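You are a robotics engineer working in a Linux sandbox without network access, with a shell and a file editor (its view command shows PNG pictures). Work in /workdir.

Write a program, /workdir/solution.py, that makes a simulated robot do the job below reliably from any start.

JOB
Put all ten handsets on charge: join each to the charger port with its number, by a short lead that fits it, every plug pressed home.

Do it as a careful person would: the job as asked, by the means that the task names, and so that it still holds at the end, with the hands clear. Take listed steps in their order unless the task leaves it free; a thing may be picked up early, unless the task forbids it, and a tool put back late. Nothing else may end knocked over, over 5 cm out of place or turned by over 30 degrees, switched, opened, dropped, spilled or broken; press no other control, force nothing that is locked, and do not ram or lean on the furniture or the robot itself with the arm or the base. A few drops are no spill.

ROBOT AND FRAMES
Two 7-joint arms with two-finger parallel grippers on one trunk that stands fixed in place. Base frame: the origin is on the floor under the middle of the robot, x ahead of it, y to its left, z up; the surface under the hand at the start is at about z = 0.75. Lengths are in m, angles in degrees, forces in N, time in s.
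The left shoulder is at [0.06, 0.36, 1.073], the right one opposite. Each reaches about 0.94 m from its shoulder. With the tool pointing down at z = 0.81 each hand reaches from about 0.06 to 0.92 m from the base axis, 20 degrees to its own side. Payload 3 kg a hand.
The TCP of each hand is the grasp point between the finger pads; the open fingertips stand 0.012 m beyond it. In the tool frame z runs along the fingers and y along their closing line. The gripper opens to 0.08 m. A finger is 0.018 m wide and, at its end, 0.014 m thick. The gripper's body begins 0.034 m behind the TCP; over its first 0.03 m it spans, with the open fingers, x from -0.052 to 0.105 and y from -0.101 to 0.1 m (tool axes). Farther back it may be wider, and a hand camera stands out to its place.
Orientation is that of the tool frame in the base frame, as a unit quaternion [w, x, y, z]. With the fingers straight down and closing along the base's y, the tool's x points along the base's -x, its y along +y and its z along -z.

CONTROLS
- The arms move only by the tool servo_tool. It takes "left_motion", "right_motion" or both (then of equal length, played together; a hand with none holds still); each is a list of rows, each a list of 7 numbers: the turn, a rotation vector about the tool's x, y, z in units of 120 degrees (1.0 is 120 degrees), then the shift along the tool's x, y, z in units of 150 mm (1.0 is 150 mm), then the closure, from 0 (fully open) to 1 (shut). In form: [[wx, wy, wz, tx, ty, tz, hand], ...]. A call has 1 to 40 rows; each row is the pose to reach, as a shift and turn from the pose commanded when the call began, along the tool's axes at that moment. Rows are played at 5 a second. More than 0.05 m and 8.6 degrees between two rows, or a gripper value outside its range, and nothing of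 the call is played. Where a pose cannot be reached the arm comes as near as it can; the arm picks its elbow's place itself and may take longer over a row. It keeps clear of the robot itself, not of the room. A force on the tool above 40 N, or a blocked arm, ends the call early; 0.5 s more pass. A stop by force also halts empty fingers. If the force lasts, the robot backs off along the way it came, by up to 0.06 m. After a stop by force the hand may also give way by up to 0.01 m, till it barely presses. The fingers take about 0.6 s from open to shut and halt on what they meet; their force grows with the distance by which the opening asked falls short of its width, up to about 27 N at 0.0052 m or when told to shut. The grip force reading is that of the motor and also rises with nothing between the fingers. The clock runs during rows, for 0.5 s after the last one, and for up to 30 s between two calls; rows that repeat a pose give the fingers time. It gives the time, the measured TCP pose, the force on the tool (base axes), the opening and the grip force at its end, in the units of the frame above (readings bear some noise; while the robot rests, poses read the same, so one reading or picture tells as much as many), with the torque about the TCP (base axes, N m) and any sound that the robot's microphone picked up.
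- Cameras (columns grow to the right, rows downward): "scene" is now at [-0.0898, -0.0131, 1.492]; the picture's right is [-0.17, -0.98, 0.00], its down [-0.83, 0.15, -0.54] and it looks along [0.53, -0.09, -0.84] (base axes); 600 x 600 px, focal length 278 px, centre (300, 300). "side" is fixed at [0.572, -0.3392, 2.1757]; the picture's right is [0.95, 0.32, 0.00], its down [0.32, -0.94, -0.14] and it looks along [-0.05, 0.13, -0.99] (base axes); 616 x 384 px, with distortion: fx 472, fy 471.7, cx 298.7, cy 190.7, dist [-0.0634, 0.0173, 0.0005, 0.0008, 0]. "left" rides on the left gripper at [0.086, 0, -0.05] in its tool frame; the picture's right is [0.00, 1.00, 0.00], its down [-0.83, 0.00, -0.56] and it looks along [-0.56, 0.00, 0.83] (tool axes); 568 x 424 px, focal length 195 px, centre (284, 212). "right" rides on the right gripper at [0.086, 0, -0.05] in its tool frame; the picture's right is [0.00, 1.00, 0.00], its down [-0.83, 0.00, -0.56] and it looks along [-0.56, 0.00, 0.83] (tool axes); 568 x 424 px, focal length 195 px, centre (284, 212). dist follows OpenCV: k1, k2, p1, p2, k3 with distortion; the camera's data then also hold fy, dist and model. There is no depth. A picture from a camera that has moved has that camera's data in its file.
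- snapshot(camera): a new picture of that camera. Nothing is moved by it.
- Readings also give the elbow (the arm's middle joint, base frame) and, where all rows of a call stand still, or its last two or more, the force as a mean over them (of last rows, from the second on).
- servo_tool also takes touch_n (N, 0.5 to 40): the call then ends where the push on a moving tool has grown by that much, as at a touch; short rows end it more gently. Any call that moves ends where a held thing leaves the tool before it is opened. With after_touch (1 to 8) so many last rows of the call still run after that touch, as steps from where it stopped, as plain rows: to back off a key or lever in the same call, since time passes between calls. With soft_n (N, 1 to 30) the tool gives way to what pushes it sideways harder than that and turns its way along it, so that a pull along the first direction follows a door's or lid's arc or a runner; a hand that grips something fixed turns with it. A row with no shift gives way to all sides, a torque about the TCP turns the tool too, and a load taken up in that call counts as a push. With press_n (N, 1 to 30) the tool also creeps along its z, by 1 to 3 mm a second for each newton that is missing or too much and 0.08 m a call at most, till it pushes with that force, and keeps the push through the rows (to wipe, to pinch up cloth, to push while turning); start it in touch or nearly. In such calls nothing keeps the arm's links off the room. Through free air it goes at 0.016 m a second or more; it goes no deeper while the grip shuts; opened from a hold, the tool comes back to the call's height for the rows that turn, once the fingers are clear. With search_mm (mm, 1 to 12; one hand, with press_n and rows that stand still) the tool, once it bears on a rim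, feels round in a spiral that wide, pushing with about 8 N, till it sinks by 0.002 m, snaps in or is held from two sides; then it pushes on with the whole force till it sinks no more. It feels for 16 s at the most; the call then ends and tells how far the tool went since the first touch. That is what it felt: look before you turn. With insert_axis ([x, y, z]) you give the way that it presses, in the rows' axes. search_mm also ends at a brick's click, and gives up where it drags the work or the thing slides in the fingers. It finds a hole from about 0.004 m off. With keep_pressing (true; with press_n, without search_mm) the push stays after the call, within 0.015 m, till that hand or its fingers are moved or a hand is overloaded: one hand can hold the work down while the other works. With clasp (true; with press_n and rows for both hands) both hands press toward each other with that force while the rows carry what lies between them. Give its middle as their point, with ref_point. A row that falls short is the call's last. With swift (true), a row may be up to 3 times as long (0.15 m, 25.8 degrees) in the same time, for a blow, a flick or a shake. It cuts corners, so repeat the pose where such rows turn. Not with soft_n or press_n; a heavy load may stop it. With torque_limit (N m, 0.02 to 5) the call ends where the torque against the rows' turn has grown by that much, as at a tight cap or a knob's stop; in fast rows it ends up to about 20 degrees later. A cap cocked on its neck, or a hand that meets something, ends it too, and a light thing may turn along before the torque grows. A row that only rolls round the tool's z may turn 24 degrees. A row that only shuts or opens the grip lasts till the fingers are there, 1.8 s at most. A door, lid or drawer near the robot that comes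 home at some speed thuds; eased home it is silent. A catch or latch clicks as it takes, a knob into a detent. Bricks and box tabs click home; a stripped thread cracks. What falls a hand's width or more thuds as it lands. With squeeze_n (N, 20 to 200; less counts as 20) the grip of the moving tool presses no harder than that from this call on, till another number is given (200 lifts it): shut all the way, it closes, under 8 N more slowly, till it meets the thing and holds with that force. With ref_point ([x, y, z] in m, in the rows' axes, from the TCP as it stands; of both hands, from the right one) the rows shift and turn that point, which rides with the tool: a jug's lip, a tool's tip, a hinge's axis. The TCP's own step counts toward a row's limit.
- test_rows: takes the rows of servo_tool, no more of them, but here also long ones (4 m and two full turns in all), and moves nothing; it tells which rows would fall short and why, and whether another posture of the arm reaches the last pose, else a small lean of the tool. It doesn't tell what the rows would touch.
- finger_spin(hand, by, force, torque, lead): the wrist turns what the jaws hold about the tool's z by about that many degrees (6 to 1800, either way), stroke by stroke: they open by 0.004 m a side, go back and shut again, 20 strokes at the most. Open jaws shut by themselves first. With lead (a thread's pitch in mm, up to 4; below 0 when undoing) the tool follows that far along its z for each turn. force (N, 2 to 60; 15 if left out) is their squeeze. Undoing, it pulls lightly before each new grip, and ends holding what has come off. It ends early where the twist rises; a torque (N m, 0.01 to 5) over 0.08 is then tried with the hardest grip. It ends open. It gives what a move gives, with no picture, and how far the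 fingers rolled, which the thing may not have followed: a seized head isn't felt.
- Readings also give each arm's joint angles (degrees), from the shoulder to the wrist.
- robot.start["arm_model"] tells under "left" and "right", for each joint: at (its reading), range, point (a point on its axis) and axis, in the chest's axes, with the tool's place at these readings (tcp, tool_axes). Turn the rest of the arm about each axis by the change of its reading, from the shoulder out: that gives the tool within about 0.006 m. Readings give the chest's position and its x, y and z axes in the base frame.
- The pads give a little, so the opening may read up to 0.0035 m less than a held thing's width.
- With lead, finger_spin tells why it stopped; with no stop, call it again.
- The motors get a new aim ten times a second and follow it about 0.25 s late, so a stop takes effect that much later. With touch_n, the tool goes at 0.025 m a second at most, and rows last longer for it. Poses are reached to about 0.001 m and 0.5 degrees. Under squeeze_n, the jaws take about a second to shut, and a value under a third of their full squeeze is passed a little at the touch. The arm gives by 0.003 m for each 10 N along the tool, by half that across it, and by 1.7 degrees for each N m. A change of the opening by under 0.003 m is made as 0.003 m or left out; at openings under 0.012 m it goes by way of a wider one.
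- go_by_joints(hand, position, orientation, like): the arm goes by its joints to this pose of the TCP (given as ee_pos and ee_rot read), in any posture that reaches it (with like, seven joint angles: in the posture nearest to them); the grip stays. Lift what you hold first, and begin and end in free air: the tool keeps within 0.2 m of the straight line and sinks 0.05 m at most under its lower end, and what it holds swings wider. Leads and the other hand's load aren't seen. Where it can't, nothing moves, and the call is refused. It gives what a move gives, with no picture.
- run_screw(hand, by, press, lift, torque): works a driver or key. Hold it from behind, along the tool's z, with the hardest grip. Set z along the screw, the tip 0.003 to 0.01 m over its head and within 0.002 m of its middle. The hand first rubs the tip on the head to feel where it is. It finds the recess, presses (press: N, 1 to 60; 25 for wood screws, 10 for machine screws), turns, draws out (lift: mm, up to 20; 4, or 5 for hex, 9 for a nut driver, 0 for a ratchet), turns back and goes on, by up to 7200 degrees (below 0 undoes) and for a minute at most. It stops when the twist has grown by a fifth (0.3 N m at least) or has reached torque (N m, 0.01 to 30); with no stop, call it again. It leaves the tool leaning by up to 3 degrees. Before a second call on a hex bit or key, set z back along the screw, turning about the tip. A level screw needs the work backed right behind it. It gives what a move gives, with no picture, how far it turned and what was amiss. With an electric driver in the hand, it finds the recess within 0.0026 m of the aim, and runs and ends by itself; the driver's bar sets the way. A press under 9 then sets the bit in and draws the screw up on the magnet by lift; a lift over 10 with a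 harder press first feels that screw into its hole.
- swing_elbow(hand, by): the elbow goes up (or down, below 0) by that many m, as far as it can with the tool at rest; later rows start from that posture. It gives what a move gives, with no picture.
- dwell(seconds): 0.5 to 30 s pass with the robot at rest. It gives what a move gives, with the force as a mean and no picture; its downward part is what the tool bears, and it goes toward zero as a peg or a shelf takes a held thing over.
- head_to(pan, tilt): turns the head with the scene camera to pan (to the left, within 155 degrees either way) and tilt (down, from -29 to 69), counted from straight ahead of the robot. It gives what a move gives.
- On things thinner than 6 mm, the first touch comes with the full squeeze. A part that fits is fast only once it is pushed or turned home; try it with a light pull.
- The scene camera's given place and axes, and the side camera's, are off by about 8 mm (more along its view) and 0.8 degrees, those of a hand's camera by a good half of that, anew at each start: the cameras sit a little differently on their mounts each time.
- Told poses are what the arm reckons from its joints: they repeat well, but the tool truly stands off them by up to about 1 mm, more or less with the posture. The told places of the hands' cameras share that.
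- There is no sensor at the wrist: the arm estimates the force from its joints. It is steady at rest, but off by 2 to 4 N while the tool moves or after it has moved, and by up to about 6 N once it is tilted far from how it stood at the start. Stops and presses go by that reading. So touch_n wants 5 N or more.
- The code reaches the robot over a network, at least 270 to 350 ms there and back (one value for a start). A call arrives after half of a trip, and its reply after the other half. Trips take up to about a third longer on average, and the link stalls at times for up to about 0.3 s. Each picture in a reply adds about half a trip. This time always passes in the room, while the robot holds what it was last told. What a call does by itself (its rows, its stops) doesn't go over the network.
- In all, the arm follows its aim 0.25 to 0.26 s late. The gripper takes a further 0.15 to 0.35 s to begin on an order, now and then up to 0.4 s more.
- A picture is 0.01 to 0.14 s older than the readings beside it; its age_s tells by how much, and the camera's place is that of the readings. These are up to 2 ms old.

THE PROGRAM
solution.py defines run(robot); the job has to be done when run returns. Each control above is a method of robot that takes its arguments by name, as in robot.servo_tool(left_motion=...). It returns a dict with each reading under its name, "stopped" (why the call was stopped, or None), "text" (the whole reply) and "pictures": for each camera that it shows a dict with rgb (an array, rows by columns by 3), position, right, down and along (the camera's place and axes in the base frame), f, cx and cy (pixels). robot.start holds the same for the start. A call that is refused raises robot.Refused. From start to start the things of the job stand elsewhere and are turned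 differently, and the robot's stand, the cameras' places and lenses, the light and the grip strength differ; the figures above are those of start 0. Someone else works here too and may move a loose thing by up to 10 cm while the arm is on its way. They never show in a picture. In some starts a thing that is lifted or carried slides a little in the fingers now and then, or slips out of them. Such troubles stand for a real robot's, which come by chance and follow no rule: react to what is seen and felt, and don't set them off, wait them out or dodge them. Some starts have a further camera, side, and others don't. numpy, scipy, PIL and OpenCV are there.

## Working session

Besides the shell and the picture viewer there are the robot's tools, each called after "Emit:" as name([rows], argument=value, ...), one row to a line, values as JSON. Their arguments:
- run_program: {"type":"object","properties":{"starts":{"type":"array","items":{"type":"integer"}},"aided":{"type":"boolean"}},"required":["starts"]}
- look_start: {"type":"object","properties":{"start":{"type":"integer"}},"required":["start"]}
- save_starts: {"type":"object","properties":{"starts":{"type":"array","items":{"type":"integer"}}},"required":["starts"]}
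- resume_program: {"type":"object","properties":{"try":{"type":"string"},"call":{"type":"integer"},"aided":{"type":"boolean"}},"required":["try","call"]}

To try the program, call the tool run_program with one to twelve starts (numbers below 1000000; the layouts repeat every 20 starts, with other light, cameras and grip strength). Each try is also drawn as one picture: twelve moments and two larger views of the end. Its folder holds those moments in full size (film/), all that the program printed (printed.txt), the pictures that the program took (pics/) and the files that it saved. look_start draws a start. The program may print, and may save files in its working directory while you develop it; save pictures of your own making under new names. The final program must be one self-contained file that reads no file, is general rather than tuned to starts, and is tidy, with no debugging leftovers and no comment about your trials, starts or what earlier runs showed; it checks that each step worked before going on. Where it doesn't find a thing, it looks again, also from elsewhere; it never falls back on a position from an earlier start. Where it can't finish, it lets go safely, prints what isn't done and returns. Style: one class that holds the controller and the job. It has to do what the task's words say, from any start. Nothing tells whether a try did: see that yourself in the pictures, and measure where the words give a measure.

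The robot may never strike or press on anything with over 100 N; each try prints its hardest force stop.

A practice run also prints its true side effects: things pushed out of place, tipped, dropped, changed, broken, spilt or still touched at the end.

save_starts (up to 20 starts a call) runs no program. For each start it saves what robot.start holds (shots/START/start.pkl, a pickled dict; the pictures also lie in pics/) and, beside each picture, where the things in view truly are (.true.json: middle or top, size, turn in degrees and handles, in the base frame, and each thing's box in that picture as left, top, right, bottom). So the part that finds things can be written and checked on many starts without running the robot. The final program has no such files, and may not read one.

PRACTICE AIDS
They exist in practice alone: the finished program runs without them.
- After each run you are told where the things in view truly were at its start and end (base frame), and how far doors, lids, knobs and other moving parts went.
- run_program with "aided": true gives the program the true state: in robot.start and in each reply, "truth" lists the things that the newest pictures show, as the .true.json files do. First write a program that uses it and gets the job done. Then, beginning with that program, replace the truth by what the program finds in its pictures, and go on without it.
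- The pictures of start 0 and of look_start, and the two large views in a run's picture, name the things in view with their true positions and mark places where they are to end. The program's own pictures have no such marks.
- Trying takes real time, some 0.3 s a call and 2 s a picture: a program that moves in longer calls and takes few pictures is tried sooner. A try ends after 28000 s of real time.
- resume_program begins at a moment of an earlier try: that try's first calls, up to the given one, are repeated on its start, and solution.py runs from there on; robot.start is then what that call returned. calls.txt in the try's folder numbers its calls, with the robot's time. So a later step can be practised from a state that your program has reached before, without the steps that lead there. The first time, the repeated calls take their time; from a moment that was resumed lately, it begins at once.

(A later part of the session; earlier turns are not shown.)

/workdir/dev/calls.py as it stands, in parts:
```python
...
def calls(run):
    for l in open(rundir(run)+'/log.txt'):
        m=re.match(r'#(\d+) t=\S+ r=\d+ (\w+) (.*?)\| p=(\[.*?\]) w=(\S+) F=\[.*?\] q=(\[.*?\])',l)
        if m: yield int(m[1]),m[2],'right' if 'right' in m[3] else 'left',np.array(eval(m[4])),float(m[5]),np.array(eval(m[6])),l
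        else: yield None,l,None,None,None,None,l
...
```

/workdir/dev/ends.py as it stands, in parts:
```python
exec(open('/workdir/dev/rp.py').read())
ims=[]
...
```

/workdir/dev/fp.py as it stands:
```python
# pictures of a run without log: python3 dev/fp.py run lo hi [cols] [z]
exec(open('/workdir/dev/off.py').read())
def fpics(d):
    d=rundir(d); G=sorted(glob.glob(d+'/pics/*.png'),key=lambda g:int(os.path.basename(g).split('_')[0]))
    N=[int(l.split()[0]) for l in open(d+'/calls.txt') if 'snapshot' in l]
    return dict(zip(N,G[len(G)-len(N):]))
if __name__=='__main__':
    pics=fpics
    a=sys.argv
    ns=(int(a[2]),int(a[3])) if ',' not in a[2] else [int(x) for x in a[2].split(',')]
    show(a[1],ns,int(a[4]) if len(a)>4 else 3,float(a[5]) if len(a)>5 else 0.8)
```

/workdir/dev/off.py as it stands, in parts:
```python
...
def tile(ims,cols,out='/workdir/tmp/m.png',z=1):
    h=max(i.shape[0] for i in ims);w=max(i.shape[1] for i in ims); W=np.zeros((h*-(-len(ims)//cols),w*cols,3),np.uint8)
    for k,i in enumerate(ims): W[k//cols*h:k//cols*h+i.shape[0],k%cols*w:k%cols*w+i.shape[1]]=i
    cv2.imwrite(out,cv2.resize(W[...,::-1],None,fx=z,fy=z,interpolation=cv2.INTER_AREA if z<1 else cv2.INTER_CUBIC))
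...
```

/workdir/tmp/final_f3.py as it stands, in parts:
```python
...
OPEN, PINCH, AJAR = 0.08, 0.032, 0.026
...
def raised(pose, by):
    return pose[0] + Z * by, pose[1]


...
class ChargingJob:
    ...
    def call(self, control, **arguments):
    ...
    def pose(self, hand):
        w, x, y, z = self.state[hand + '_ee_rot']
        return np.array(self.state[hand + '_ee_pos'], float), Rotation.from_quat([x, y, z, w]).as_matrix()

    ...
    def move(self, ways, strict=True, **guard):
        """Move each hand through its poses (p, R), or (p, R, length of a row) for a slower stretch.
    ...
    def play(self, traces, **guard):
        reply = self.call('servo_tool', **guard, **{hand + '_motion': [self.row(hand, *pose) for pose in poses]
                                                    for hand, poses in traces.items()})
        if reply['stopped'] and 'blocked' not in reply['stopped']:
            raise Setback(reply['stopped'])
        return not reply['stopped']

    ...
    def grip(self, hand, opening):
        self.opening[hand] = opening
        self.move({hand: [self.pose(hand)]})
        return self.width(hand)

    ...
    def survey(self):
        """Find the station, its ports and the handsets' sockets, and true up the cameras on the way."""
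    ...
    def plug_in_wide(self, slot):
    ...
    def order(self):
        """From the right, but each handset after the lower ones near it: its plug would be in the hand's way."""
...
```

```bash
cd /workdir; cat src/e_job.py | sed -n 760,900p; cat dev/rp.py; head -c 1500 runs/065_start178/calls.txt; ls runs/065_start178/pics | tail -12
```

```text
        return order

    def connect(self, slot):
        for _ in range(8):
            try:
                if self.heard['pop']:
                    self.inspect()
                if slot.ends_in == 2:
                    return
                (self.plug_in_small if slot.ends_in else self.plug_in_wide)(slot)
            except Setback as setback:
                print(f'handset {slot.number}: {setback}')
                self.recover(slot)

    def work(self):
        for _ in range(3):
            try:
                self.survey()
                break
            except Setback as setback:
                print(f'survey: {setback}')
        for _ in range(2):
            for slot in self.order():
                self.connect(slot)
        with suppress(Setback):
            bareness, slot, end = self.barest_hole()
            if bareness > 0.4:
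                self.doubts.append(f'{("Port", "The socket of handset")[end]} {slot.number} looks empty.')
        for hand in HANDS:
            with suppress(Setback):
                self.park(hand)
        done = [slot.number for slot in self.slots if slot.ends_in == 2 and not slot.hanging]
        missing = [number for number in range(1, COUNT + 1) if number not in done]
        print(f'Not on charge: handsets {missing}.' if missing else 'All plugs were pressed home.', *self.doubts)
# offline views of a run without log
exec(open('/workdir/dev/fp.py').read().split("if __name__")[0])
CAMR=np.column_stack([[0,1,0],unit([-0.83,0,-0.56]),unit([-0.56,0,0.83])])
def fview(f,mount=np.zeros(6)):
    d=json.load(open(f[:-4]+'.json')); hand=f.split('_')[-1][:-4]
    told=np.array(d['position']),np.column_stack([d['right'],d['down'],d['along']])
    R=told[1]@CAMR.T; p=told[0]-R@CAMERA_AT
    v=remounted(Thing(rgb=cv2.imread(f)[...,::-1].copy(),f=d['f'],c=np.array([d['cx'],d['cy']])-0.5,told=told,hand=hand,tool=(p,R)),mount)
    ft=project(v,p+R@[0.011,0,0.013])[1]; v.clear=np.zeros(v.rgb.shape[:2],np.uint8); v.clear[2:int(ft)-2,2:-2]=1
    return v
def fjob(run):
    P=fpics(run); j=job(); cache=f'/workdir/tmp/cal_{run}.pkl'
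    if os.path.exists(cache): vars(j).update(pickle.load(open(cache,'rb')))
    else:
        F=list(P.values()); pads=[]
        while fview(F[0]).tool[0][2]>1.2:
            v=fview(F.pop(0)); px=find_pads(v.rgb)
            if px is not None: pads.append((v,px))
        j.calibrate(pads,[]); r=None
        while r is None: r=find_charger(fview(F.pop(0),j.mount['right']))
        j.origin,j.yaw=np.r_[r[:2],0],r[2]
        V,ports=[],[]
        for f in F[:8]:
            v=fview(f,j.mount[f.split('_')[-1][:-4]]); near=[(i,p) for i,p in find_ports(v,np.r_[j.origin[:2],j.yaw]) if abs(p-v.p)[1]<0.16]
            if len(near)>3: ports.append((v,[i for i,_ in near],project(v,[p for _,p in near])))
            V.append(v)
        j.calibrate(pads,ports); V=[remounted(v,j.mount[v.hand]) for v in V]
        j.slots=[j.find_slot(V,i,v) for i,(_,v) in enumerate(port_row())]
        pickle.dump({k:getattr(j,k) for k in ('origin','yaw','mount','slots')},open(cache,'wb'))
    return j,P,lambda n: fview(P[n],j.mount[P[n].split('_')[-1][:-4]])
1 2.8 s servo_tool
2 3.1 s snapshot
3 3.6 s snapshot
4 7.3 s servo_tool
5 7.7 s snapshot
6 10.7 s go_by_joints
7 12.1 s servo_tool
8 14.3 s servo_tool
9 14.6 s snapshot
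10 17.3 s servo_tool
11 17.6 s snapshot
12 21.5 s servo_tool
13 21.8 s snapshot
14 24.9 s servo_tool
15 25.3 s snapshot
16 27.2 s servo_tool
17 29.6 s go_by_joints
18 33.4 s go_by_joints
19 34.9 s servo_tool
20 35.2 s snapshot
21 37.0 s servo_tool
22 37.4 s snapshot
23 40.6 s servo_tool
24 41.0 s snapshot
25 44.1 s servo_tool
26 44.4 s snapshot
27 48.7 s servo_tool
28 50.3 s servo_tool
29 50.7 s snapshot
30 55.7 s servo_tool
31 57.1 s servo_tool
32 57.6 s snapshot
33 62.3 s servo_tool
34 65.4 s go_by_joints
35 67.9 s go_by_joints
36 69.5 s servo_tool
37 69.9 s snapshot
38 77.0 s servo_tool
39 78.5 s servo_tool
40 78.8 s snapshot
41 83.6 s servo_tool
42 86.0 s go_by_joints
43 87.4 s servo_tool
44 87.8 s snapshot
45 92.2 s servo_tool
46 95.3 s go_by_joints
47 99.0 s go_by_joints
48 101.0 s servo_tool
49 101.3 s snapshot
50 104.6 s servo_tool
51 106.9 s servo_tool
52 108.4 s servo_tool
53 118.2 s servo_tool
54 119.7 s servo_tool
55 122.9 s servo_tool
56 124.6 s servo_tool
57 126.1 s servo_tool
58 128.3 s servo_tool
59 130.9 s go_by_joints
60 134.0 s go_by_joints
61 135.5 s servo_tool
62 135.8 s snapshot
63 139.4 s servo_tool
64 142.4 s go_by_joints
65 144.3 s servo_tool
66 144.7 s snapshot
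67 147.0 s servo_tool
68 149.3 s servo_tool
69 150.8 s servo_tool
70 155.7 s servo_tool
71 159.1 s go_by_joints
72 161.9 s se930_right.json
930_right.png
933_right.json
933_right.png
941_right.json
941_right.png
945_right.json
945_right.png
959_right.json
959_right.png
963_right.json
963_right.png
```

```bash
cd /workdir; cat dev/mk.sh; ls -t dev | head -30; cat src/z_run.py; cat src/d_ctl.py | sed -n 1,130p
```

```text
#!/bin/bash
# usage: dev/mk.sh dev/experiment.py [runs/X/sNNNN.pkl]  -> solution.py
cd /workdir; cat src/[a-y]_*.py dev/dbg.py $1 > solution.py
if [ -n "$2" ]; then python3 - "$2" <<'P'
import sys,base64,zlib
s=open('solution.py').read()
open('solution.py','w').write(s.replace('STATE = None','STATE = %r'%base64.b64encode(zlib.compress(open(sys.argv[1],'rb').read())).decode()))
P
fi
python3 -m py_compile solution.py
ends.py
k19.py
fe_eval.py
fe_stats.py
rp.py
k18.py
k17.py
k16.py
dbg.py
lr.py
k15.py
sock.py
k14.py
fp.py
k13.py
k12.py
j6.py
k11.py
sv.py
k10.py
loops.py
k9.py
k8.py
k7.py
k6.py
k4.py
k3.py
j5.py
k2.py
k1.py


def run(robot):
    ChargingJob(robot).work()


class Setback(Exception):
    """A step didn't work; the job may try it again."""


class Refusal(Setback):
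    """The robot refused a call, and nothing has moved."""


class ChargingJob:
    """The controller of both arms, and the job that they do."""

    def __init__(self, robot):
        self.robot = robot
        self.state = dict(robot.start)
        chest = np.array(self.state['chest position'])
        self.arms = {hand: arm_chain(self.state['arm_model'][hand], chest, SIDE[hand]) for hand in HANDS}
        self.opening = {hand: OPEN for hand in HANDS}
        self.held = {hand: None for hand in HANDS}
        self.mount = {hand: np.zeros(6) for hand in HANDS}      # each camera's true place, less the told one
        self.origin, self.yaw = np.zeros(3), 0.0                # of the station's frame
        self.slots = []
        self.heard = Counter()                                  # sounds: a plug snaps home and pops out
        self.doubts = []                                        # what is to be told at the end
        self.loose = {}                                         # plugs by the zone that they were last seen in
        self.changed = set(ZONES)                               # zones that want a new look
        self.tried = []                                         # (plug, pose) of grips that came to nothing

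    # ------------------------------------------------------------ controller

    def call(self, control, **arguments):
        try:
            reply = getattr(self.robot, control)(**arguments)
        except self.robot.Refused as refusal:
            raise Refusal(refusal) from refusal
        self.state.update(reply)
        self.heard.update(re.findall(r'\w+', ' '.join(re.findall(r'^heard:(.*)', reply['text'], re.M))))
        return reply

    def pose(self, hand):
        w, x, y, z = self.state[hand + '_ee_rot']
        return np.array(self.state[hand + '_ee_pos'], float), Rotation.from_quat([x, y, z, w]).as_matrix()

    def width(self, hand):
        return self.state[hand + '_gripper_width']

    def row(self, hand, p, R):
        p0, R0 = self.pose(hand)
        spin = np.degrees(Rotation.from_matrix(R0.T @ R).as_rotvec()) / 120
        return [float(v) for v in (*spin, *(R0.T @ (p - p0) / 0.15), 1 - self.opening[hand] / OPEN)]

    def trace(self, hand, way):
        """One pose for each row along straight lines through the poses of way."""
        poses = [self.pose(hand)]
        for p, R, *slow in way:
            p0, R0 = poses[-1]
            spin = Rotation.from_matrix(R0.T @ R).as_rotvec()
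            count = int(max(np.linalg.norm(p - p0) / min([0.047, *slow]), angle_between(R0, R) / 8.3)) + 1
            poses += [(p0 + (p - p0) * i / count, R0 @ Rotation.from_rotvec(spin * i / count).as_matrix())
                      for i in range(1, count + 1)]
        return poses[1:]

    def move(self, ways, strict=True, **guard):
        """Move each hand through its poses (p, R), or (p, R, length of a row) for a slower stretch.
        Unless strict, it will do if the arm comes as near as it can."""
        traces = {hand: self.trace(hand, way) for hand, way in ways.items()}
        length = max(map(len, traces.values()))
        traces = {hand: poses + poses[-1:] * (length - len(poses)) for hand, poses in traces.items()}
        while length:
            count = min(length, 40)
            for hand, poses in traces.items():
                beyond = [angle_between(self.pose(hand)[1], R) > 160 for _, R in poses[:count]]
                count = max(1, beyond.index(True)) if any(beyond) else count
            free = self.play({hand: poses[:count] for hand, poses in traces.items()}, **guard)
            for hand, poses in traces.items():
                if free and not self.stands_at(hand, poses[count - 1]):
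                    self.play({hand: self.trace(hand, [(*poses[count - 1], 0.03)])[:40]}, **guard)
                if not self.stands_at(hand, poses[count - 1]):
                    if strict:
                        raise Setback(f'the {hand} hand fell short of its aim')
                    return
            traces, length = {hand: poses[count:] for hand, poses in traces.items()}, length - count

    def play(self, traces, **guard):
        reply = self.call('servo_tool', **guard, **{hand + '_motion': [self.row(hand, *pose) for pose in poses]
                                                    for hand, poses in traces.items()})
        if reply['stopped'] and 'blocked' not in reply['stopped']:
            raise Setback(reply['stopped'])
        return not reply['stopped']

    def stands_at(self, hand, pose):
        p, R = self.pose(hand)
        return np.linalg.norm(p - pose[0]) < 0.02 and angle_between(R, pose[1]) < 6

    def grip(self, hand, opening):
        self.opening[hand] = opening
        self.move({hand: [self.pose(hand)]})
        return self.width(hand)

    def within_reach(self, hand, pose):
        """The pose, or the nearest one that the arm can take toward the middle of its reach."""
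        outward = (pose[0] - self.arms[hand].points[0]) * [1, 1, 0]
        poses = ((pose[0] + (0.5 * unit(outward) - outward) * share, pose[1]) for share in np.arange(0, 0.7, 0.05))
        return next((near for near in poses if self.strain(hand, near) < 0.6), pose)

    def above(self, hand, pose):
        """The poses that lead up from this one to where the hand is over everything, with room to turn, and to swing
        back if the arm reaches far across."""
        top = pose if pose[0][2] > HIGH - 0.01 else self.within_reach(hand, at_height(pose, HIGH))
        u, v, z = self.local(top[0])
        room = 0.14 if swing(self.arms[hand], top[0]) < 33 else 0.22
        poses = [pose, top, (self.place(min(u, BACK - room), max(v, RIGHT + 0.14), z), pose[1])]
        return [pose] + [now for before, now in zip(poses, poses[1:]) if np.linalg.norm(now[0] - before[0]) > 0.01]

    def swing_to(self, hand, pose):
        """Go to a pose through free air by the joints, which also brings the elbow up."""
        found = posture(self.arms[hand], pose)
        x, y, z, w = Rotation.from_matrix(pose[1]).as_quat().tolist()
        try:
            reply = self.call('go_by_joints', hand=hand, position=pose[0].tolist(), orientation=[w, x, y, z],
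                              **({'like': found.angles.tolist()} if found else {}))
            if reply['stopped']:
                raise Setback(reply['stopped'])
        except Refusal:
            self.move({hand: route(self.arms[hand], self.pose(hand), [], pose)})

    def park(self, hand):
        if np.linalg.norm(self.pose(hand)[0] - parking_pose(hand)[0]) > 0.03:
            self.move({hand: self.above(hand, self.pose(hand))[1:]}, strict=False)
```

```bash
cd /workdir; cat > dev/c178.py <<'E'
exec(open('/workdir/dev/rp.py').read())
P=fpics('065_start178'); ks=list(P)[-14:]
print(ks)
ims=[]
for k in ks[-10:]:
    im=cv2.imread(P[k])[...,::-1][0:230,130:440]
    im=cv2.resize(im,None,fx=1.6,fy=1.6,interpolation=cv2.INTER_CUBIC); cv2.putText(im,str(k),(4,18),0,0.7,(255,0,0),2); ims.append(im)
tile(ims,4)
E
python3 dev/c178.py
```

```text
[891, 895, 931, 934, 959, 961, 963, 965, 967, 971, 974, 977, 980, 983]
```

View /workdir/tmp/m.png

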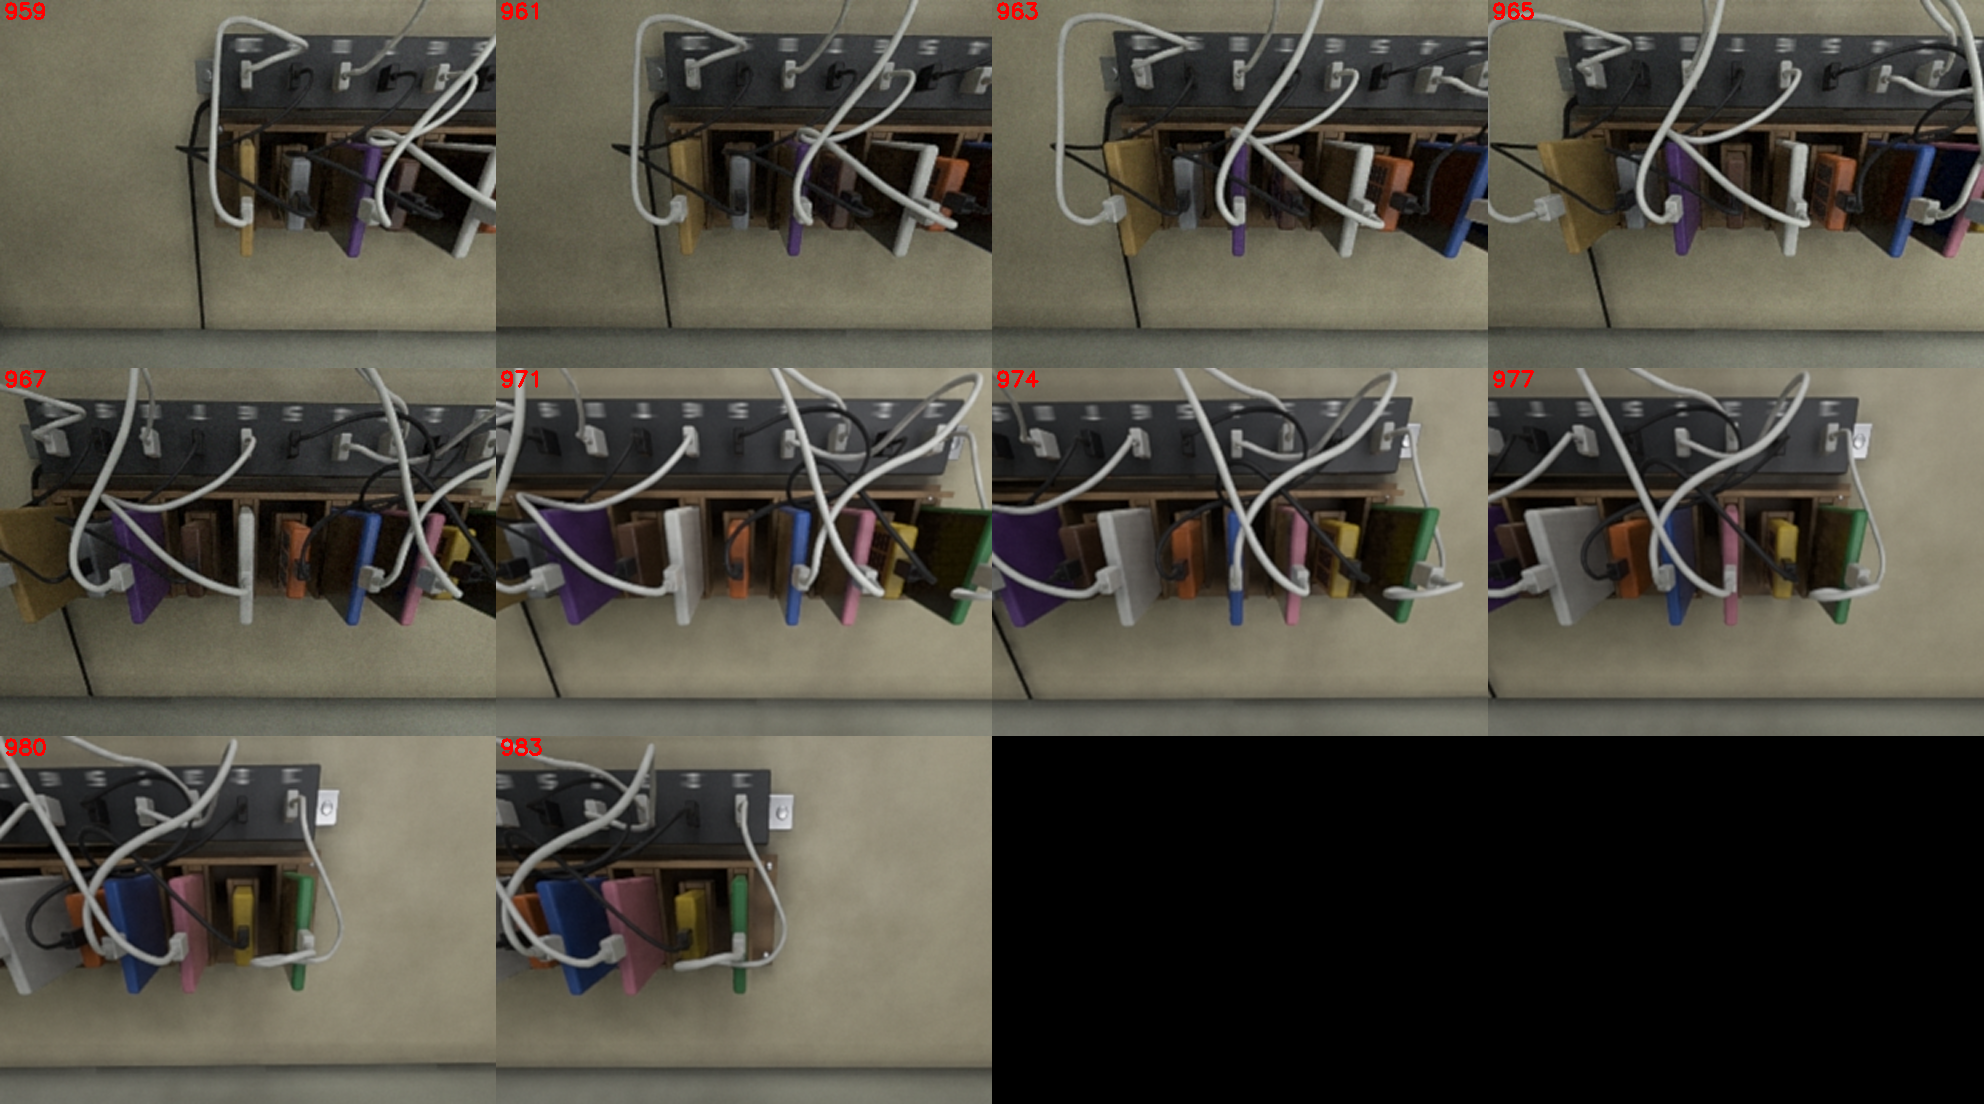

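```bash
cd /workdir; cat dev/dbg.py; cat dev/k19.py | head -40; sed -n 130,200p src/d_ctl.py
```

```text
import pickle, time, functools, traceback
def brief(a):
    if isinstance(a, Thing):
        if hasattr(a, 'score'): return '<%s %s%s %.2f (%.4f,%.4f) %d c%d>' % (a.colour[0], a.kind, ' edge' * a.on_edge, a.score, *a.face[:2], a.yaw, len(a.cable))
        if hasattr(a, 'number'): return '<slot %d>' % a.number
        if hasattr(a, 'along'): return '<held %s face %s w %.4f>' % (a.kind, np.round(a.face, 4), a.width)
        return '<>'
    if isinstance(a, (list, tuple)): return '[' + ' '.join(map(brief, a)) + ']'
    if isinstance(a, np.ndarray):
        if a.shape == (3, 3): return 'R(yaw %d z %s)' % (np.degrees(np.arctan2(a[1, 0], a[0, 0])), np.round(a[:, 2], 2))
        return str(np.round(a, 4))
    if isinstance(a, float): return '%.3f' % a
    return '' if callable(a) else str(a)
class Dbg(ChargingJob):
    TRACED = 'survey scan look_closely pick fetch take_lead choose_plug hand_over press_home plug_in_wide find_free_end plug_in_small recover lay_anew lay_out seat_wide set_down inspect topple'.split()
    def __init__(s, robot):
        s.logf = open('log.txt', 'w'); s.n = 0; s.t0 = time.time(); s.stack = []; s.truth = []
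        super().__init__(robot)
        for name in s.TRACED:
            if hasattr(s, name): setattr(s, name, s.traced(name, getattr(s, name)))
    def traced(s, name, f):
        def g(*a, **k):
            if name in ('plug_in_wide', 'plug_in_small', 'seat_wide', 'press_home'): s.save()
            s.log('>' * (len(s.stack) + 1), name, brief(a)); s.stack.append(name)
            try: r = f(*a, **k)
            except Setback as e:
                if not hasattr(e, 'seen'): e.seen = 1; s.log('!!! SETBACK in', name, e)
                raise
            finally: s.stack.pop()
            if r is not None and r is not True and name != "inspect" or name in ('pick', 'hand_over'): s.log('<' * (len(s.stack) + 1), name, brief(r), brief(list(s.held.values())))
            return r
        return g
    def save(s):
        light = lambda p: Thing(**{**vars(p), 'plan': None})
        d = {k: getattr(s, k) for k in ('opening', 'held', 'mount', 'origin', 'yaw', 'slots')}
        d['loose'] = {z: [light(p) for p in P] for z, P in s.loose.items()}; d['arms'] = s.arms
        pickle.dump(d, open('s%04d.pkl' % s.n, 'wb'))
    def log(s, *a):
        with np.printoptions(precision=4, suppress=True, linewidth=200):
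            print(*a, file=s.logf, flush=True)
    limit = 1e9
    def call(s, control, **kw):
        if s.state['t'] > s.limit: raise RuntimeError('too long')
        r = super().call(control, **kw); s.n += 1
        hs = [h for h in HANDS if h + '_motion' in kw or kw.get('hand') == h]
        txt = r.get('text', '')
        extra = [l.replace('tool went since the first touch','') for l in txt.split('\n') if 'heard' in l or 'first touch' in l or 'search' in l or 'short' in l[:60] or 'reach' in l[:80]]
        s.log('#%d t=%.1f r=%d %s' % (s.n, s.state['t'], time.time() - s.t0, control[:5]),
              *['%s=%s' % (k[:5], len(v) if 'motion' in k else v) for k, v in kw.items() if k not in ('position', 'orientation', 'like', 'insert_axis')],
              *['| p=%s w=%.4f F=%s q=%s' % (s.state[h + '_ee_pos'], s.width(h), s.state[h + '_force'], np.round(s.state[h + '_joint angles']).astype(int).tolist()) for h in hs],
              'STOP ' + r['stopped'].replace('stopped in row','').replace('; the commanded pose is now the measured one','').replace('it sank and bears again, or is held from two sides','sank') if r.get('stopped') else '', *extra)
        if r.get('truth'): s.truth = r['truth']
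        return r
    PEEK = False
    def move(s, ways, **k):
        super().move(ways, **k)
        if s.PEEK and any(0.001 < s.width(h) < 0.02 for h in HANDS) and not all(len(w) == 1 and np.allclose(w[0][0], s.pose(h)[0], atol=0.002) and s.opening[h] == 0 and not s.held[h] for h, w in ways.items()) and s.stack[-1] in s.PEEK:
            s.peek('scene', *[h for h in HANDS if s.pose(h)[0][2] < 1.2])
    def press_home(s, hand, hole):
        s.peek(hand); return super().press_home(hand, hole)
    def peek(s, *cams):
        for c in cams:
            r = s.call('snapshot', camera=c)
            T = [t for t in r.get('truth') or [] if t['centre'][2] > 0.758 and 'plug' in t['name'] and s.PEEK]
            if T: s.log('    TRUTH', *['%s %s y%s t%s;' % (t['name'][:7], t['centre'], t.get('yaw'), t.get('tilt')) for t in T])
    def look(s, hand):
        v = super().look(hand)
        pickle.dump(dict(vars(v), rgb=None, clear=int(v.clear[:, 100].sum()), tag=s.stack[-1] if s.stack else '', mount=s.mount[hand], origin=s.origin, yaw=s.yaw, truth=s.truth), open('v%04d.pkl' % s.n, 'wb'))
        return v

STATE = None
def run(robot):
    j = Dbg(robot)
    j.survey()
    for zone, hand in (('right front', 'right'), ('right back', 'right')):
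        plugs = [p for p in j.scan(zone) if len(p.cable) > 25 and p.kind == 'wide']
        for plug in plugs[:2]:
            for i, lift in ((7, 0), (10, 0.0007), (13, 0), (16, 0.0007)):
                opts = [pinch_at(np.r_[plug.cable[i, :2], 0], plug.cable[i, 2] + 180, 0.0035, side, skew, lean, lift) for side in (0, 180) for skew in (0, 20, -20, 40, -40) for lean in (0, 10, -10)]
                cost, k = min((j.trouble(hand, g.pose, CARRY, g.opening) + clutter(plug.plan, g) + 0.02 * k, k) for k, g in enumerate(opts))
                if cost > 6: continue
                g = opts[k]; j.tried = [None]; j.opening[hand] = PINCH
                j.travel(hand, raised(g.pose, 0.075))
                try: j.pinch(hand, plug, g); msg = ''
                except Setback as e: msg = str(e)[:70]
                print(zone, plug.colour, i, lift, k, round(j.width(hand), 4), j.state[hand + '_force'], round(j.pose(hand)[0][2] - g.pose[0][2], 4), msg)
                j.grip(hand, 0.016); j.move({hand: [raised(j.pose(hand), 0.06)]})
            self.move({hand: self.above(hand, self.pose(hand))[1:]}, strict=False)
            self.swing_to(hand, parking_pose(hand))

    def elbow_room(self, elbow):
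        return gap(self.local(np.array([elbow])), WALLS) - 0.11

    def raise_elbow(self, hand):
        """Long turns of the wrist let the elbow sag aside: toward the wall, or to where it would swing right round
        on the next way down or up."""
        found = posture(self.arms[hand], self.pose(hand))
        if found and found.angles[1] < 20:
            cramped = self.elbow_room(self.state[hand + '_elbow']) < min(0.09, self.elbow_room(found.elbow) - 0.015)
            if cramped or abs(self.state[hand + '_joint angles'][2] - found.angles[2]) > 20:
                self.swing_to(hand, self.pose(hand))

    def travel(self, hand, pose):
        """Bring an empty hand to a pose: up, over everything, and down. A long way goes by the joints, unless
        their arc would meet the back wall."""
        self.park(OTHER[hand])
        rise, descent = self.above(hand, self.pose(hand)), self.above(hand, pose)[::-1]
        across = route(self.arms[hand], rise[-1], [], descent[0])
        ends = self.local(np.array([rise[-1][0], descent[0][0]]))
        swings = len(across) > 8 and (ends[:, 0].min() < 0.03 or np.ptp(ends[:, 1]) < 0.2)
        self.move({hand: rise[1:] + ([] if swings else across)})
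        if swings:
            self.swing_to(hand, descent[0])
        self.raise_elbow(hand)
        self.move({hand: descent[1:]})

    def look(self, hand):
        picture = self.call('snapshot', camera=hand)['pictures'][hand]
        told = np.array(picture['position']), np.column_stack([picture['right'], picture['down'], picture['along']])
        view = remounted(Thing(rgb=picture['rgb'], f=picture['f'], c=np.array([picture['cx'], picture['cy']]) - 0.5,
                               told=told, hand=hand, tool=self.pose(hand)), self.mount[hand])
        p, R = view.tool
        fingertips = project(view, p + R @ [0.011, 0, 0.013])[1]
        view.clear = np.zeros(view.rgb.shape[:2], np.uint8)
        view.clear[2:int(fingertips) - 2, 2:-2] = 1
        return view

    # ------------------------------------------------------------ the station

    def place(self, u, v, z):
        """A point of the station's frame, in the base frame."""
        return self.origin + heading(self.yaw) * u + heading(self.yaw + 90) * v + Z * z

    def local(self, points):
        return (points - self.origin) @ np.column_stack([heading(self.yaw), heading(self.yaw + 90), Z])

    def sight_pads(self):
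        """Where each camera sees its own finger pads, held up before the wall."""
        sightings = {}
        for x, z, lean in ((0.36, 1.33, 0), (0.4, 1.4, 20), (0.33, 1.25, -15)):
            hands = [hand for hand in HANDS if hand not in sightings]
            if hands:
                poses = {hand: (np.array([x, SIDE[hand] * 0.36, z]), tool(180, lean)) for hand in hands}
                self.move({hand: route(self.arms[hand], self.pose(hand), [], poses[hand]) for hand in hands})
            for hand in hands:
                view = self.look(hand)
                pixels = find_pads(view.rgb)
                if pixels is not None:
                    sightings[hand] = view, pixels
        return list(sightings.values())

    def calibrate(self, pads, ports):
        """Fit the cameras' mounts and the station's frame to the sightings of pads and ports."""
        def misses(x):
            mounts = dict(zip(HANDS, x[3:].reshape(2, 6)))
            row = np.c_[placed(x[None, :3], port_row())[0], np.full(COUNT, PORT_Z)]
            parts = [mount / MOUNT_SPREAD for mount in mounts.values()]
            sightings = [(view, view.tool[0] + PADS_AT @ view.tool[1].T, pixels, 0.4) for view, pixels in pads]
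```

```bash
cd /workdir; cat > dev/k20.py <<'E'

class Seat(Dbg):
    def show(s, tag, hand, hole):
        r = s.call('snapshot', camera='scene')
        T = [t for t in r.get('truth') or [] if 'plug' in t['name'] and np.linalg.norm(np.array(t['centre']) - hole) < 0.04]
        print(tag, 'hand z %.4f' % s.pose(hand)[0][2], 'Fz %.1f' % s.state[hand + '_force'][2], dict(snap=s.heard['snap'], pop=s.heard['pop']), [t['centre'] for t in T])
    def leave_port(s, hand, slot):
        p, R = s.pose(hand); s.show('snapped', hand, slot.port)
        s.grip(hand, AJAR); s.show('let go', hand, slot.port); s.grip(hand, 0)
        for k in range(1, 16):
            with suppress(Setback): s.play({hand: [raised(s.pose(hand), 0.0006)] * 2})
            s.show('pull %d' % k, hand, slot.port)
            if s.heard['pop']: break
        s.move({hand: [raised(s.pose(hand), 0.002)]}); s.show('out', hand, slot.port)
        n = s.heard['snap']
        for k in range(1, 22):
            with suppress(Setback): s.play({hand: [raised(s.pose(hand), -0.0008)] * 2})
            s.show('push %d' % k, hand, slot.port)
            if s.heard['snap'] > n: break
        s.grip(hand, AJAR); s.show('let go', hand, slot.port)
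def run(robot):
    j = Seat(robot)
    j.survey()
    j.plug_in_wide(j.order()[0])
E
dev/mk.sh dev/k20.py
```

```text
(no output)
```

Emit:
run_program(starts=[178], aided=true)

```text
start 178: the program ran to its end; ended at 248 s after 154 calls; force stops 0; side effects: none; picture: runs/066_start178/film.png
truly, at the start (base frame, m): short white lead middle [0.666, 0.039, 0.752]; wide white plug middle [0.614, -0.032, 0.754], turned -119.0 degrees; narrow white plug middle [0.652, -0.05, 0.753], turned 63.0 degrees; short black lead middle [0.335, -0.485, 0.752]; wide black plug middle [0.308, -0.399, 0.754], turned 94.0 degrees; round-pin black plug middle [0.349, -0.396, 0.754], turned -101.0 degrees; short white lead middle [0.469, 0.163, 0.752]; wide white plug middle [0.452, 0.075, 0.754], turned -87.0 degrees; narrow white plug middle [0.494, 0.078, 0.753], turned 96.0 degrees; short white lead middle [0.295, 0.178, 0.752]; wide white plug middle [0.271, 0.092, 0.754], turned -92.0 degrees; narrow white plug middle [0.313, 0.091, 0.753], turned 95.0 degrees; short black lead middle [0.614, -0.595, 0.752]; wide black plug middle [0.623, -0.505, 0.754], turned 66.0 degrees; round-pin black plug middle [0.662, -0.519, 0.754], turned -122.0 degrees; short white lead middle [0.608, -0.486, 0.752]
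truly, at the end (base frame, m): short white lead middle [0.666, 0.039, 0.752]; wide white plug middle [0.614, -0.032, 0.754], turned -119.0 degrees; narrow white plug middle [0.652, -0.05, 0.753], turned 63.0 degrees; short black lead middle [0.348, -0.295, 0.803]; wide black plug middle [0.432, -0.336, 0.789], turned -90.0 degrees; short white lead middle [0.469, 0.163, 0.752]; wide white plug middle [0.452, 0.075, 0.754], turned -87.0 degrees; narrow white plug middle [0.494, 0.078, 0.753], turned 96.0 degrees; short white lead middle [0.295, 0.178, 0.752]; wide white plug middle [0.271, 0.092, 0.754], turned -92.0 degrees; narrow white plug middle [0.313, 0.091, 0.753], turned 91.0 degrees; short black lead middle [0.614, -0.595, 0.752]; wide black plug middle [0.623, -0.505, 0.754], turned 66.0 degrees; round-pin black plug middle [0.662, -0.519, 0.754], turned -122.0 degrees; short white lead middle [0.608, -0.486, 0.752]; wide white plug middle [0.597, -0.419, 0.754], turned 82.0 degrees
]
pull 1 hand z 0.8022 Fz 0.5 {'snap': 1, 'pop': 0} [[0.432, -0.336, 0.79]]
pull 2 hand z 0.8022 Fz -1.9 {'snap': 1, 'pop': 0} [[0.432, -0.336, 0.79]]
pull 3 hand z 0.8022 Fz -2.6 {'snap': 1, 'pop': 0} [[0.432, -0.336, 0.79]]
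pull 4 hand z 0.8022 Fz -5.3 {'snap': 1, 'pop': 0} [[0.432, -0.336, 0.79]]
pull 5 hand z 0.8025 Fz -7.5 {'snap': 1, 'pop': 0} [[0.432, -0.336, 0.79]]
pull 6 hand z 0.8034 Fz -7.5 {'snap': 1, 'pop': 0} [[0.432, -0.336, 0.791]]
pull 7 hand z 0.8039 Fz -7.7 {'snap': 1, 'pop': 0} [[0.432, -0.336, 0.791]]
pull 8 hand z 0.8045 Fz -7.6 {'snap': 1, 'pop': 0} [[0.432, -0.336, 0.792]]
pull 9 hand z 0.8049 Fz -7.9 {'snap': 1, 'pop': 0} [[0.432, -0.336, 0.792]]
pull 10 hand z 0.8053 Fz -8.1 {'snap': 1, 'pop': 0} [[0.432, -0.336, 0.793]]
pull 11 hand z 0.8058 Fz -8.2 {'snap': 1, 'pop': 0} [[0.432, -0.336, 0.793]]
pull 12 hand z 0.8104 Fz 2.6 {'snap': 1, 'pop': 1} [[0.432, -0.336, 0.798]]
out hand z 0.8109 Fz 0.9 {'snap': 1, 'pop': 1} [[0.432, -0.336, 0.799]]
push 1 hand z 0.8107 Fz 1.9 {'snap': 1, 'pop': 1} [[0.432, -0.336, 0.798]]
push 2 hand z 0.8103 Fz 2.7 {'snap': 1, 'pop': 1} [[0.432, -0.336, 0.798]]
push 3 hand z 0.8101 Fz 3.1 {'snap': 1, 'pop': 1} [[0.432, -0.336, 0.798]]
push 4 hand z 0.8094 Fz 4.2 {'snap': 1, 'pop': 1} [[0.432, -0.336, 0.797]]
push 5 hand z 0.8093 Fz 4.9 {'snap': 1, 'pop': 1} [[0.432, -0.336, 0.797]]
push 6 hand z 0.8087 Fz 5.9 {'snap': 1, 'pop': 1} [[0.432, -0.336, 0.796]]
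push 7 hand z 0.8087 Fz 6.8 {'snap': 1, 'pop': 1} [[0.432, -0.336, 0.796]]
push 8 hand z 0.8085 Fz 8.0 {'snap': 1, 'pop': 1} [[0.432, -0.336, 0.796]]
push 9 hand z 0.8075 Fz 8.5 {'snap': 1, 'pop': 1} [[0.432, -0.336, 0.795]]
push 10 hand z 0.8075 Fz 8.4 {'snap': 1, 'pop': 1} [[0.432, -0.336, 0.795]]
push 11 hand z 0.8072 Fz 9.7 {'snap': 1, 'pop': 1} [[0.432, -0.336, 0.795]]
push 12 hand z 0.8071 Fz 11.2 {'snap': 1, 'pop': 1} [[0.432, -0.336, 0.794]]
push 13 hand z 0.8071 Fz 11.1 {'snap': 1, 'pop': 1} [[0.432, -0.336, 0.794]]
push 14 hand z 0.8068 Fz 12.5 {'snap': 1, 'pop': 1} [[0.432, -0.336, 0.794]]
push 15 hand z 0.8068 Fz 12.5 {'snap': 1, 'pop': 1} [[0.432, -0.336, 0.794]]
push 16 hand z 0.8063 Fz 13.9 {'snap': 1, 'pop': 1} [[0.432, -0.336, 0.794]]
push 17 hand z 0.8063 Fz 14.5 {'snap': 1, 'pop': 1} [[0.432, -0.336, 0.794]]
push 18 hand z 0.8059 Fz 15.5 {'snap': 1, 'pop': 1} [[0.432, -0.336, 0.793]]
push 19 hand z 0.8019 Fz 12.2 {'snap': 2, 'pop': 1} [[0.432, -0.336, 0.789]]
let go hand z 0.8018 Fz 1.0 {'snap': 2, 'pop': 1} [[0.432, -0.336, 0.789]]
```

```bash
cd /workdir; cp tmp/final_f3.py solution.py
```

```text
(no output)
```

```bash
cd /workdir; head -c 400 runs/066_start178/printed.txt; python3 - <<'E'
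import re
for run in ('065_start178','065_start173'):
    L=[l.split() for l in open(f'runs/{run}/calls.txt')]
    t0=0; out=[]
    for l in L:
        n,t,c=int(l[0]),float(l[1]),l[3]
        d=t-t0; t0=t
        out.append(('\n[%d]S'%n if c=='snapshot' else 'J' if c.startswith('go') else '%.1f'%d))
    s=' '.join(out)
    print(run); print('\n'.join(x for x in s.split('\n') if len(x.split())>22))
E
```

```text
snapped hand z 0.8022 Fz 1.8 {'snap': 1, 'pop': 0} [[0.432, -0.336, 0.79]]
let go hand z 0.8021 Fz 0.5 {'snap': 1, 'pop': 0} [[0.432, -0.336, 0.79]]
pull 1 hand z 0.8022 Fz 0.5 {'snap': 1, 'pop': 0} [[0.432, -0.336, 0.79]]
pull 2 hand z 0.8022 Fz -1.9 {'snap': 1, 'pop': 0} [[0.432, -0.336, 0.79]]
pull 3 hand z 0.8022 Fz -2.6 {'snap': 1, 'pop': 0} [[0.432, -0.336, 0.79]]
pull 4 hand z 0.8022 Fz -5.065_start178
[92]S 2.3 2.3 1.5 3.7 J 2.3 1.5 3.1 1.5 1.5 1.7 1.5 1.3 J 3.3 2.4 4.6 1.5 2.1 1.5 1.5 1.7 2.4 J 1.4 
[122]S 3.2 2.2 1.5 5.6 J 2.7 1.4 1.7 1.4 1.7 1.3 J 2.3 J 4.1 1.1 4.1 1.5 1.1 1.0 1.1 1.1 1.1 1.1 1.2 1.0 1.1 1.0 1.1 1.1 1.1 1.0 1.1 3.6 1.5 
[162]S 2.5 2.2 1.5 4.3 J 2.3 1.5 3.0 1.5 1.5 1.7 1.5 1.3 J 3.0 1.5 5.4 1.3 2.1 1.4 1.6 1.7 2.4 J 1.5 
[214]S 2.4 2.3 1.4 4.8 J 2.7 1.5 1.5 2.3 1.8 1.3 J 2.3 J 4.2 1.0 4.7 1.4 1.1 1.1 1.0 1.1 1.1 1.0 1.1 1.0 1.2 1.0 1.0 1.1 1.1 1.0 1.0 3.1 1.4 
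[254]S 2.5 2.3 1.6 6.4 J 2.3 1.4 3.1 1.5 1.4 1.7 1.5 1.5 J 2.9 2.5 4.5 1.3 2.0 1.7 1.5 1.6 2.2 1.5 
[283]S 2.8 2.1 1.5 4.6 J 2.7 1.4 1.5 1.5 1.7 1.2 J 2.2 J 4.1 1.1 5.2 1.3 1.1 1.0 1.1 1.3 1.1 1.0 1.1 1.1 1.1 1.1 1.0 1.1 1.0 1.1 3.0 1.5 
[322]S 2.3 2.3 1.6 4.0 J 2.3 1.5 3.1 1.5 1.5 1.7 1.5 1.8 J 3.0 1.7 7.7 1.4 2.1 1.5 1.5 1.8 2.3 J 1.5 
[369]S 2.5 2.2 1.5 4.6 J 2.6 1.5 1.4 1.6 1.8 1.3 J 2.4 J 4.0 1.1 3.7 1.5 1.2 1.1 1.0 1.1 1.0 1.1 1.0 1.1 1.1 1.0 1.1 1.0 1.2 1.1 1.0 3.0 1.5 
[409]S 2.1 2.3 1.6 6.6 J 2.5 1.5 3.2 1.4 1.5 1.7 1.5 1.4 1.6 J 2.9 2.5 4.5 1.6 2.1 1.4 1.5 1.7 2.0 1.5 
[461]S 2.4 2.2 1.3 4.9 J 2.9 1.4 1.5 1.6 1.7 1.3 J 2.3 J 4.1 1.1 4.0 1.4 1.1 1.1 1.2 1.1 1.1 1.1 1.0 1.2 1.1 1.1 1.1 1.1 1.1 1.0 2.9 1.5 
[500]S 2.5 2.4 1.2 5.4 J 2.2 1.5 3.1 1.5 1.5 1.6 1.5 1.3 J 3.2 1.6 8.9 1.5 2.0 1.7 1.5 1.7 1.7 1.5 
[590]S 2.2 3.0 1.7 4.4 J 2.5 1.5 3.1 1.4 2.3 1.7 1.4 1.7 J 3.1 2.5 4.4 1.4 2.2 1.4 1.5 1.7 1.8 1.5 
[640]S 2.3 2.3 1.4 4.6 J 2.7 1.5 1.5 1.5 1.6 1.3 J 2.3 J 4.1 1.1 4.3 1.4 1.3 1.0 1.1 1.1 1.1 1.0 1.2 1.1 1.1 1.1 1.0 1.1 1.0 1.1 2.9 1.5 
[679]S 2.3 2.3 1.4 4.8 J 2.2 1.6 3.1 1.5 1.4 1.7 1.5 1.4 J 3.0 1.7 7.3 1.4 2.1 1.5 1.4 1.7 1.6 1.4 
[729]S 3.2 2.3 1.5 5.6 J 2.7 1.5 1.5 1.4 1.7 1.5 J 2.3 J 4.1 1.0 4.7 1.5 1.1 1.1 1.0 1.3 1.1 1.1 1.0 1.1 1.2 1.1 1.2 2.9 1.1 1.1 1.1 1.1 1.0 1.1 1.1 1.0 1.1 1.0 1.1 1.3 1.1 1.0 1.1 2.8 1.0 1.2 1.0 1.1 1.1 1.0 2.1 1.1 1.0 1.1 1.1 2.3 1.0 1.2 1.1 1.1 1.1 1.0 1.1 1.1 1.0 1.2 1.0 1.1 1.2 1.0 1.1 1.1 1.1 1.1 1.3 1.1 1.1 1.1 1.1 1.0 1.1 1.1 1.1 2.4 J 1.5 
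[822]S 2.3 2.2 1.5 6.3 J 2.5 1.5 3.2 1.5 1.5 1.7 1.5 2.0 J 2.7 1.7 7.5 1.5 2.2 1.4 1.7 1.7 1.6 1.5 
[895]S 2.3 2.4 1.4 4.7 J 2.7 1.5 1.5 1.5 1.8 1.2 J 2.5 4.1 1.1 9.5 1.3 1.1 1.1 1.1 1.1 1.0 1.1 1.0 1.1 1.1 1.2 1.1 1.1 1.2 1.0 1.1 3.1 J 1.5 
[934]S 2.4 2.3 1.6 9.5 J 2.5 1.5 3.1 1.5 1.3 1.7 1.4 2.1 J 2.9 1.4 9.9 1.5 2.1 1.4 1.3 1.7 2.6 J 
065_start173
[65]S 2.5 2.3 1.4 4.5 J 2.7 1.6 1.5 1.5 1.7 1.2 J 2.1 4.1 1.1 5.3 1.4 2.6 2.4 J J 1.4 
[92]S 2.6 2.3 1.5 3.4 J 2.6 1.5 3.0 2.2 1.6 3.0 1.5 1.5 1.6 1.5 1.6 J 4.8 2.5 4.6 1.5 2.3 1.5 1.5 1.7 2.4 1.5 
[125]S 2.6 2.2 1.3 8.2 J 2.7 1.4 1.4 1.5 1.7 1.3 J 2.4 4.1 1.1 5.1 1.5 1.0 1.1 1.1 1.0 1.1 1.1 1.0 1.1 1.0 1.1 1.1 1.0 1.1 1.0 1.1 2.4 J J 1.9 
[166]S 2.4 2.3 1.4 4.0 J 2.4 1.6 3.2 1.5 1.4 1.7 1.5 1.7 J 3.1 1.6 8.3 1.3 2.1 1.5 1.5 1.6 3.1 2.3 
[217]S 2.3 2.3 1.4 5.9 J 2.7 1.5 1.4 1.3 1.7 1.2 J 2.2 J 4.0 1.0 5.5 1.4 1.0 1.1 1.1 1.0 1.1 1.1 1.0 1.1 1.0 1.1 1.3 1.0 1.3 1.0 1.0 3.1 1.5 
[257]S 3.1 2.2 1.5 3.6 J 2.7 1.6 3.0 1.7 1.5 1.9 1.4 1.5 1.6 1.4 1.7 J 3.1 2.4 4.3 1.5 2.0 1.5 1.5 1.7 2.2 1.4 
[295]S 3.3 2.2 1.5 4.6 J 2.7 1.6 1.4 1.5 1.7 1.3 J 2.1 J 4.1 1.0 4.8 1.2 1.1 1.0 1.1 1.1 1.1 1.0 1.0 1.1 1.0 1.1 1.0 1.2 1.0 1.0 3.0 1.5 
[334]S 2.3 2.1 1.3 4.4 J 2.5 1.5 3.0 1.5 1.4 1.7 1.5 1.7 4.5 3.6 1.7 7.0 1.8 2.1 1.5 1.5 1.7 2.9 2.3 
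[380]S 2.4 2.2 1.5 4.7 J 2.7 1.5 1.5 1.4 1.7 1.3 J 2.1 J 4.0 1.2 6.6 1.4 1.1 1.1 1.1 1.0 1.3 1.1 1.0 1.1 1.1 1.0 1.2 1.0 1.0 1.1 1.1 3.0 1.5 
[420]S 2.5 2.2 1.5 3.6 J 2.5 1.5 3.0 1.5 1.5 1.6 1.6 1.7 J 3.1 2.4 4.5 1.5 2.0 1.5 1.7 1.7 1.9 1.5 
[470]S 2.3 2.2 1.5 4.6 J 2.7 1.5 1.5 1.4 1.7 1.2 J 2.1 J 4.2 1.1 7.6 3.8 1.1 1.2 1.1 1.1 1.1 1.1 1.1 1.0 1.1 1.1 1.1 1.0 1.1 1.1 3.0 1.5 
[526]S 2.4 2.2 1.5 5.9 J 2.6 1.5 3.1 1.5 1.4 1.8 1.5 1.8 J 2.6 1.7 17.8 1.1 1.3 4.0 1.0 1.9 2.1 1.5 1.6 1.7 1.7 1.5 
[563]S 3.6 2.2 1.5 3.3 J 6.3 J J 2.7 1.5 1.6 1.9 1.8 1.2 J 2.1 4.1 1.1 7.6 1.4 2.5 3.0 J 1.5 
[592]S 2.4 2.3 1.4 3.6 J 2.4 1.6 3.1 1.5 1.4 1.7 1.5 1.6 J 3.2 2.4 4.2 1.6 2.0 1.5 1.4 1.7 1.7 1.6 
[664]S 2.4 2.3 1.5 5.6 J 2.7 1.5 1.7 1.3 1.7 1.3 J 2.2 J 4.1 1.0 4.4 1.5 1.1 1.1 1.0 1.1 1.1 1.1 1.0 1.1 1.1 1.0 1.1 1.0 1.2 1.1 2.9 1.4 
[703]S 2.4 2.3 1.4 5.6 J 2.5 1.4 3.1 1.4 1.5 1.7 1.4 1.7 J 3.9 1.6 7.6 1.6 2.1 1.4 1.5 1.7 1.7 1.6 
[806]S 2.3 2.3 1.4 5.0 J 2.7 1.5 1.4 1.5 1.6 1.4 J 2.1 J 4.0 1.1 5.3 1.5 1.0 1.1 1.0 1.1 1.1 1.1 1.2 1.2 1.0 1.1 1.2 1.1 1.0 1.1 3.0 1.4 
[845]S 2.5 2.3 1.5 6.0 J 2.5 1.4 3.1 1.6 1.5 1.7 1.6 1.7 J 3.1 1.5 17.6 1.1 1.3 3.8 1.1 1.8 2.1 1.5 1.4 1.6 1.6 1.5 
[953]S 2.2 2.3 1.5 6.1 J 2.7 1.5 1.5 1.4 1.7 1.2 J 2.2 4.2 1.0 5.2 1.3 1.1 1.1 1.0 1.1 1.0 1.2 1.2 1.1 1.1 1.0 1.1 1.0 1.1 1.1 3.1 J 1.5 
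[992]S 2.4 2.3 1.4 6.9 J 2.5 1.4 3.1 1.4 2.3 1.6 1.5 1.8 J 3.0 1.7 7.9 1.4 2.1 1.4 1.5 1.7 3.2 J 
```

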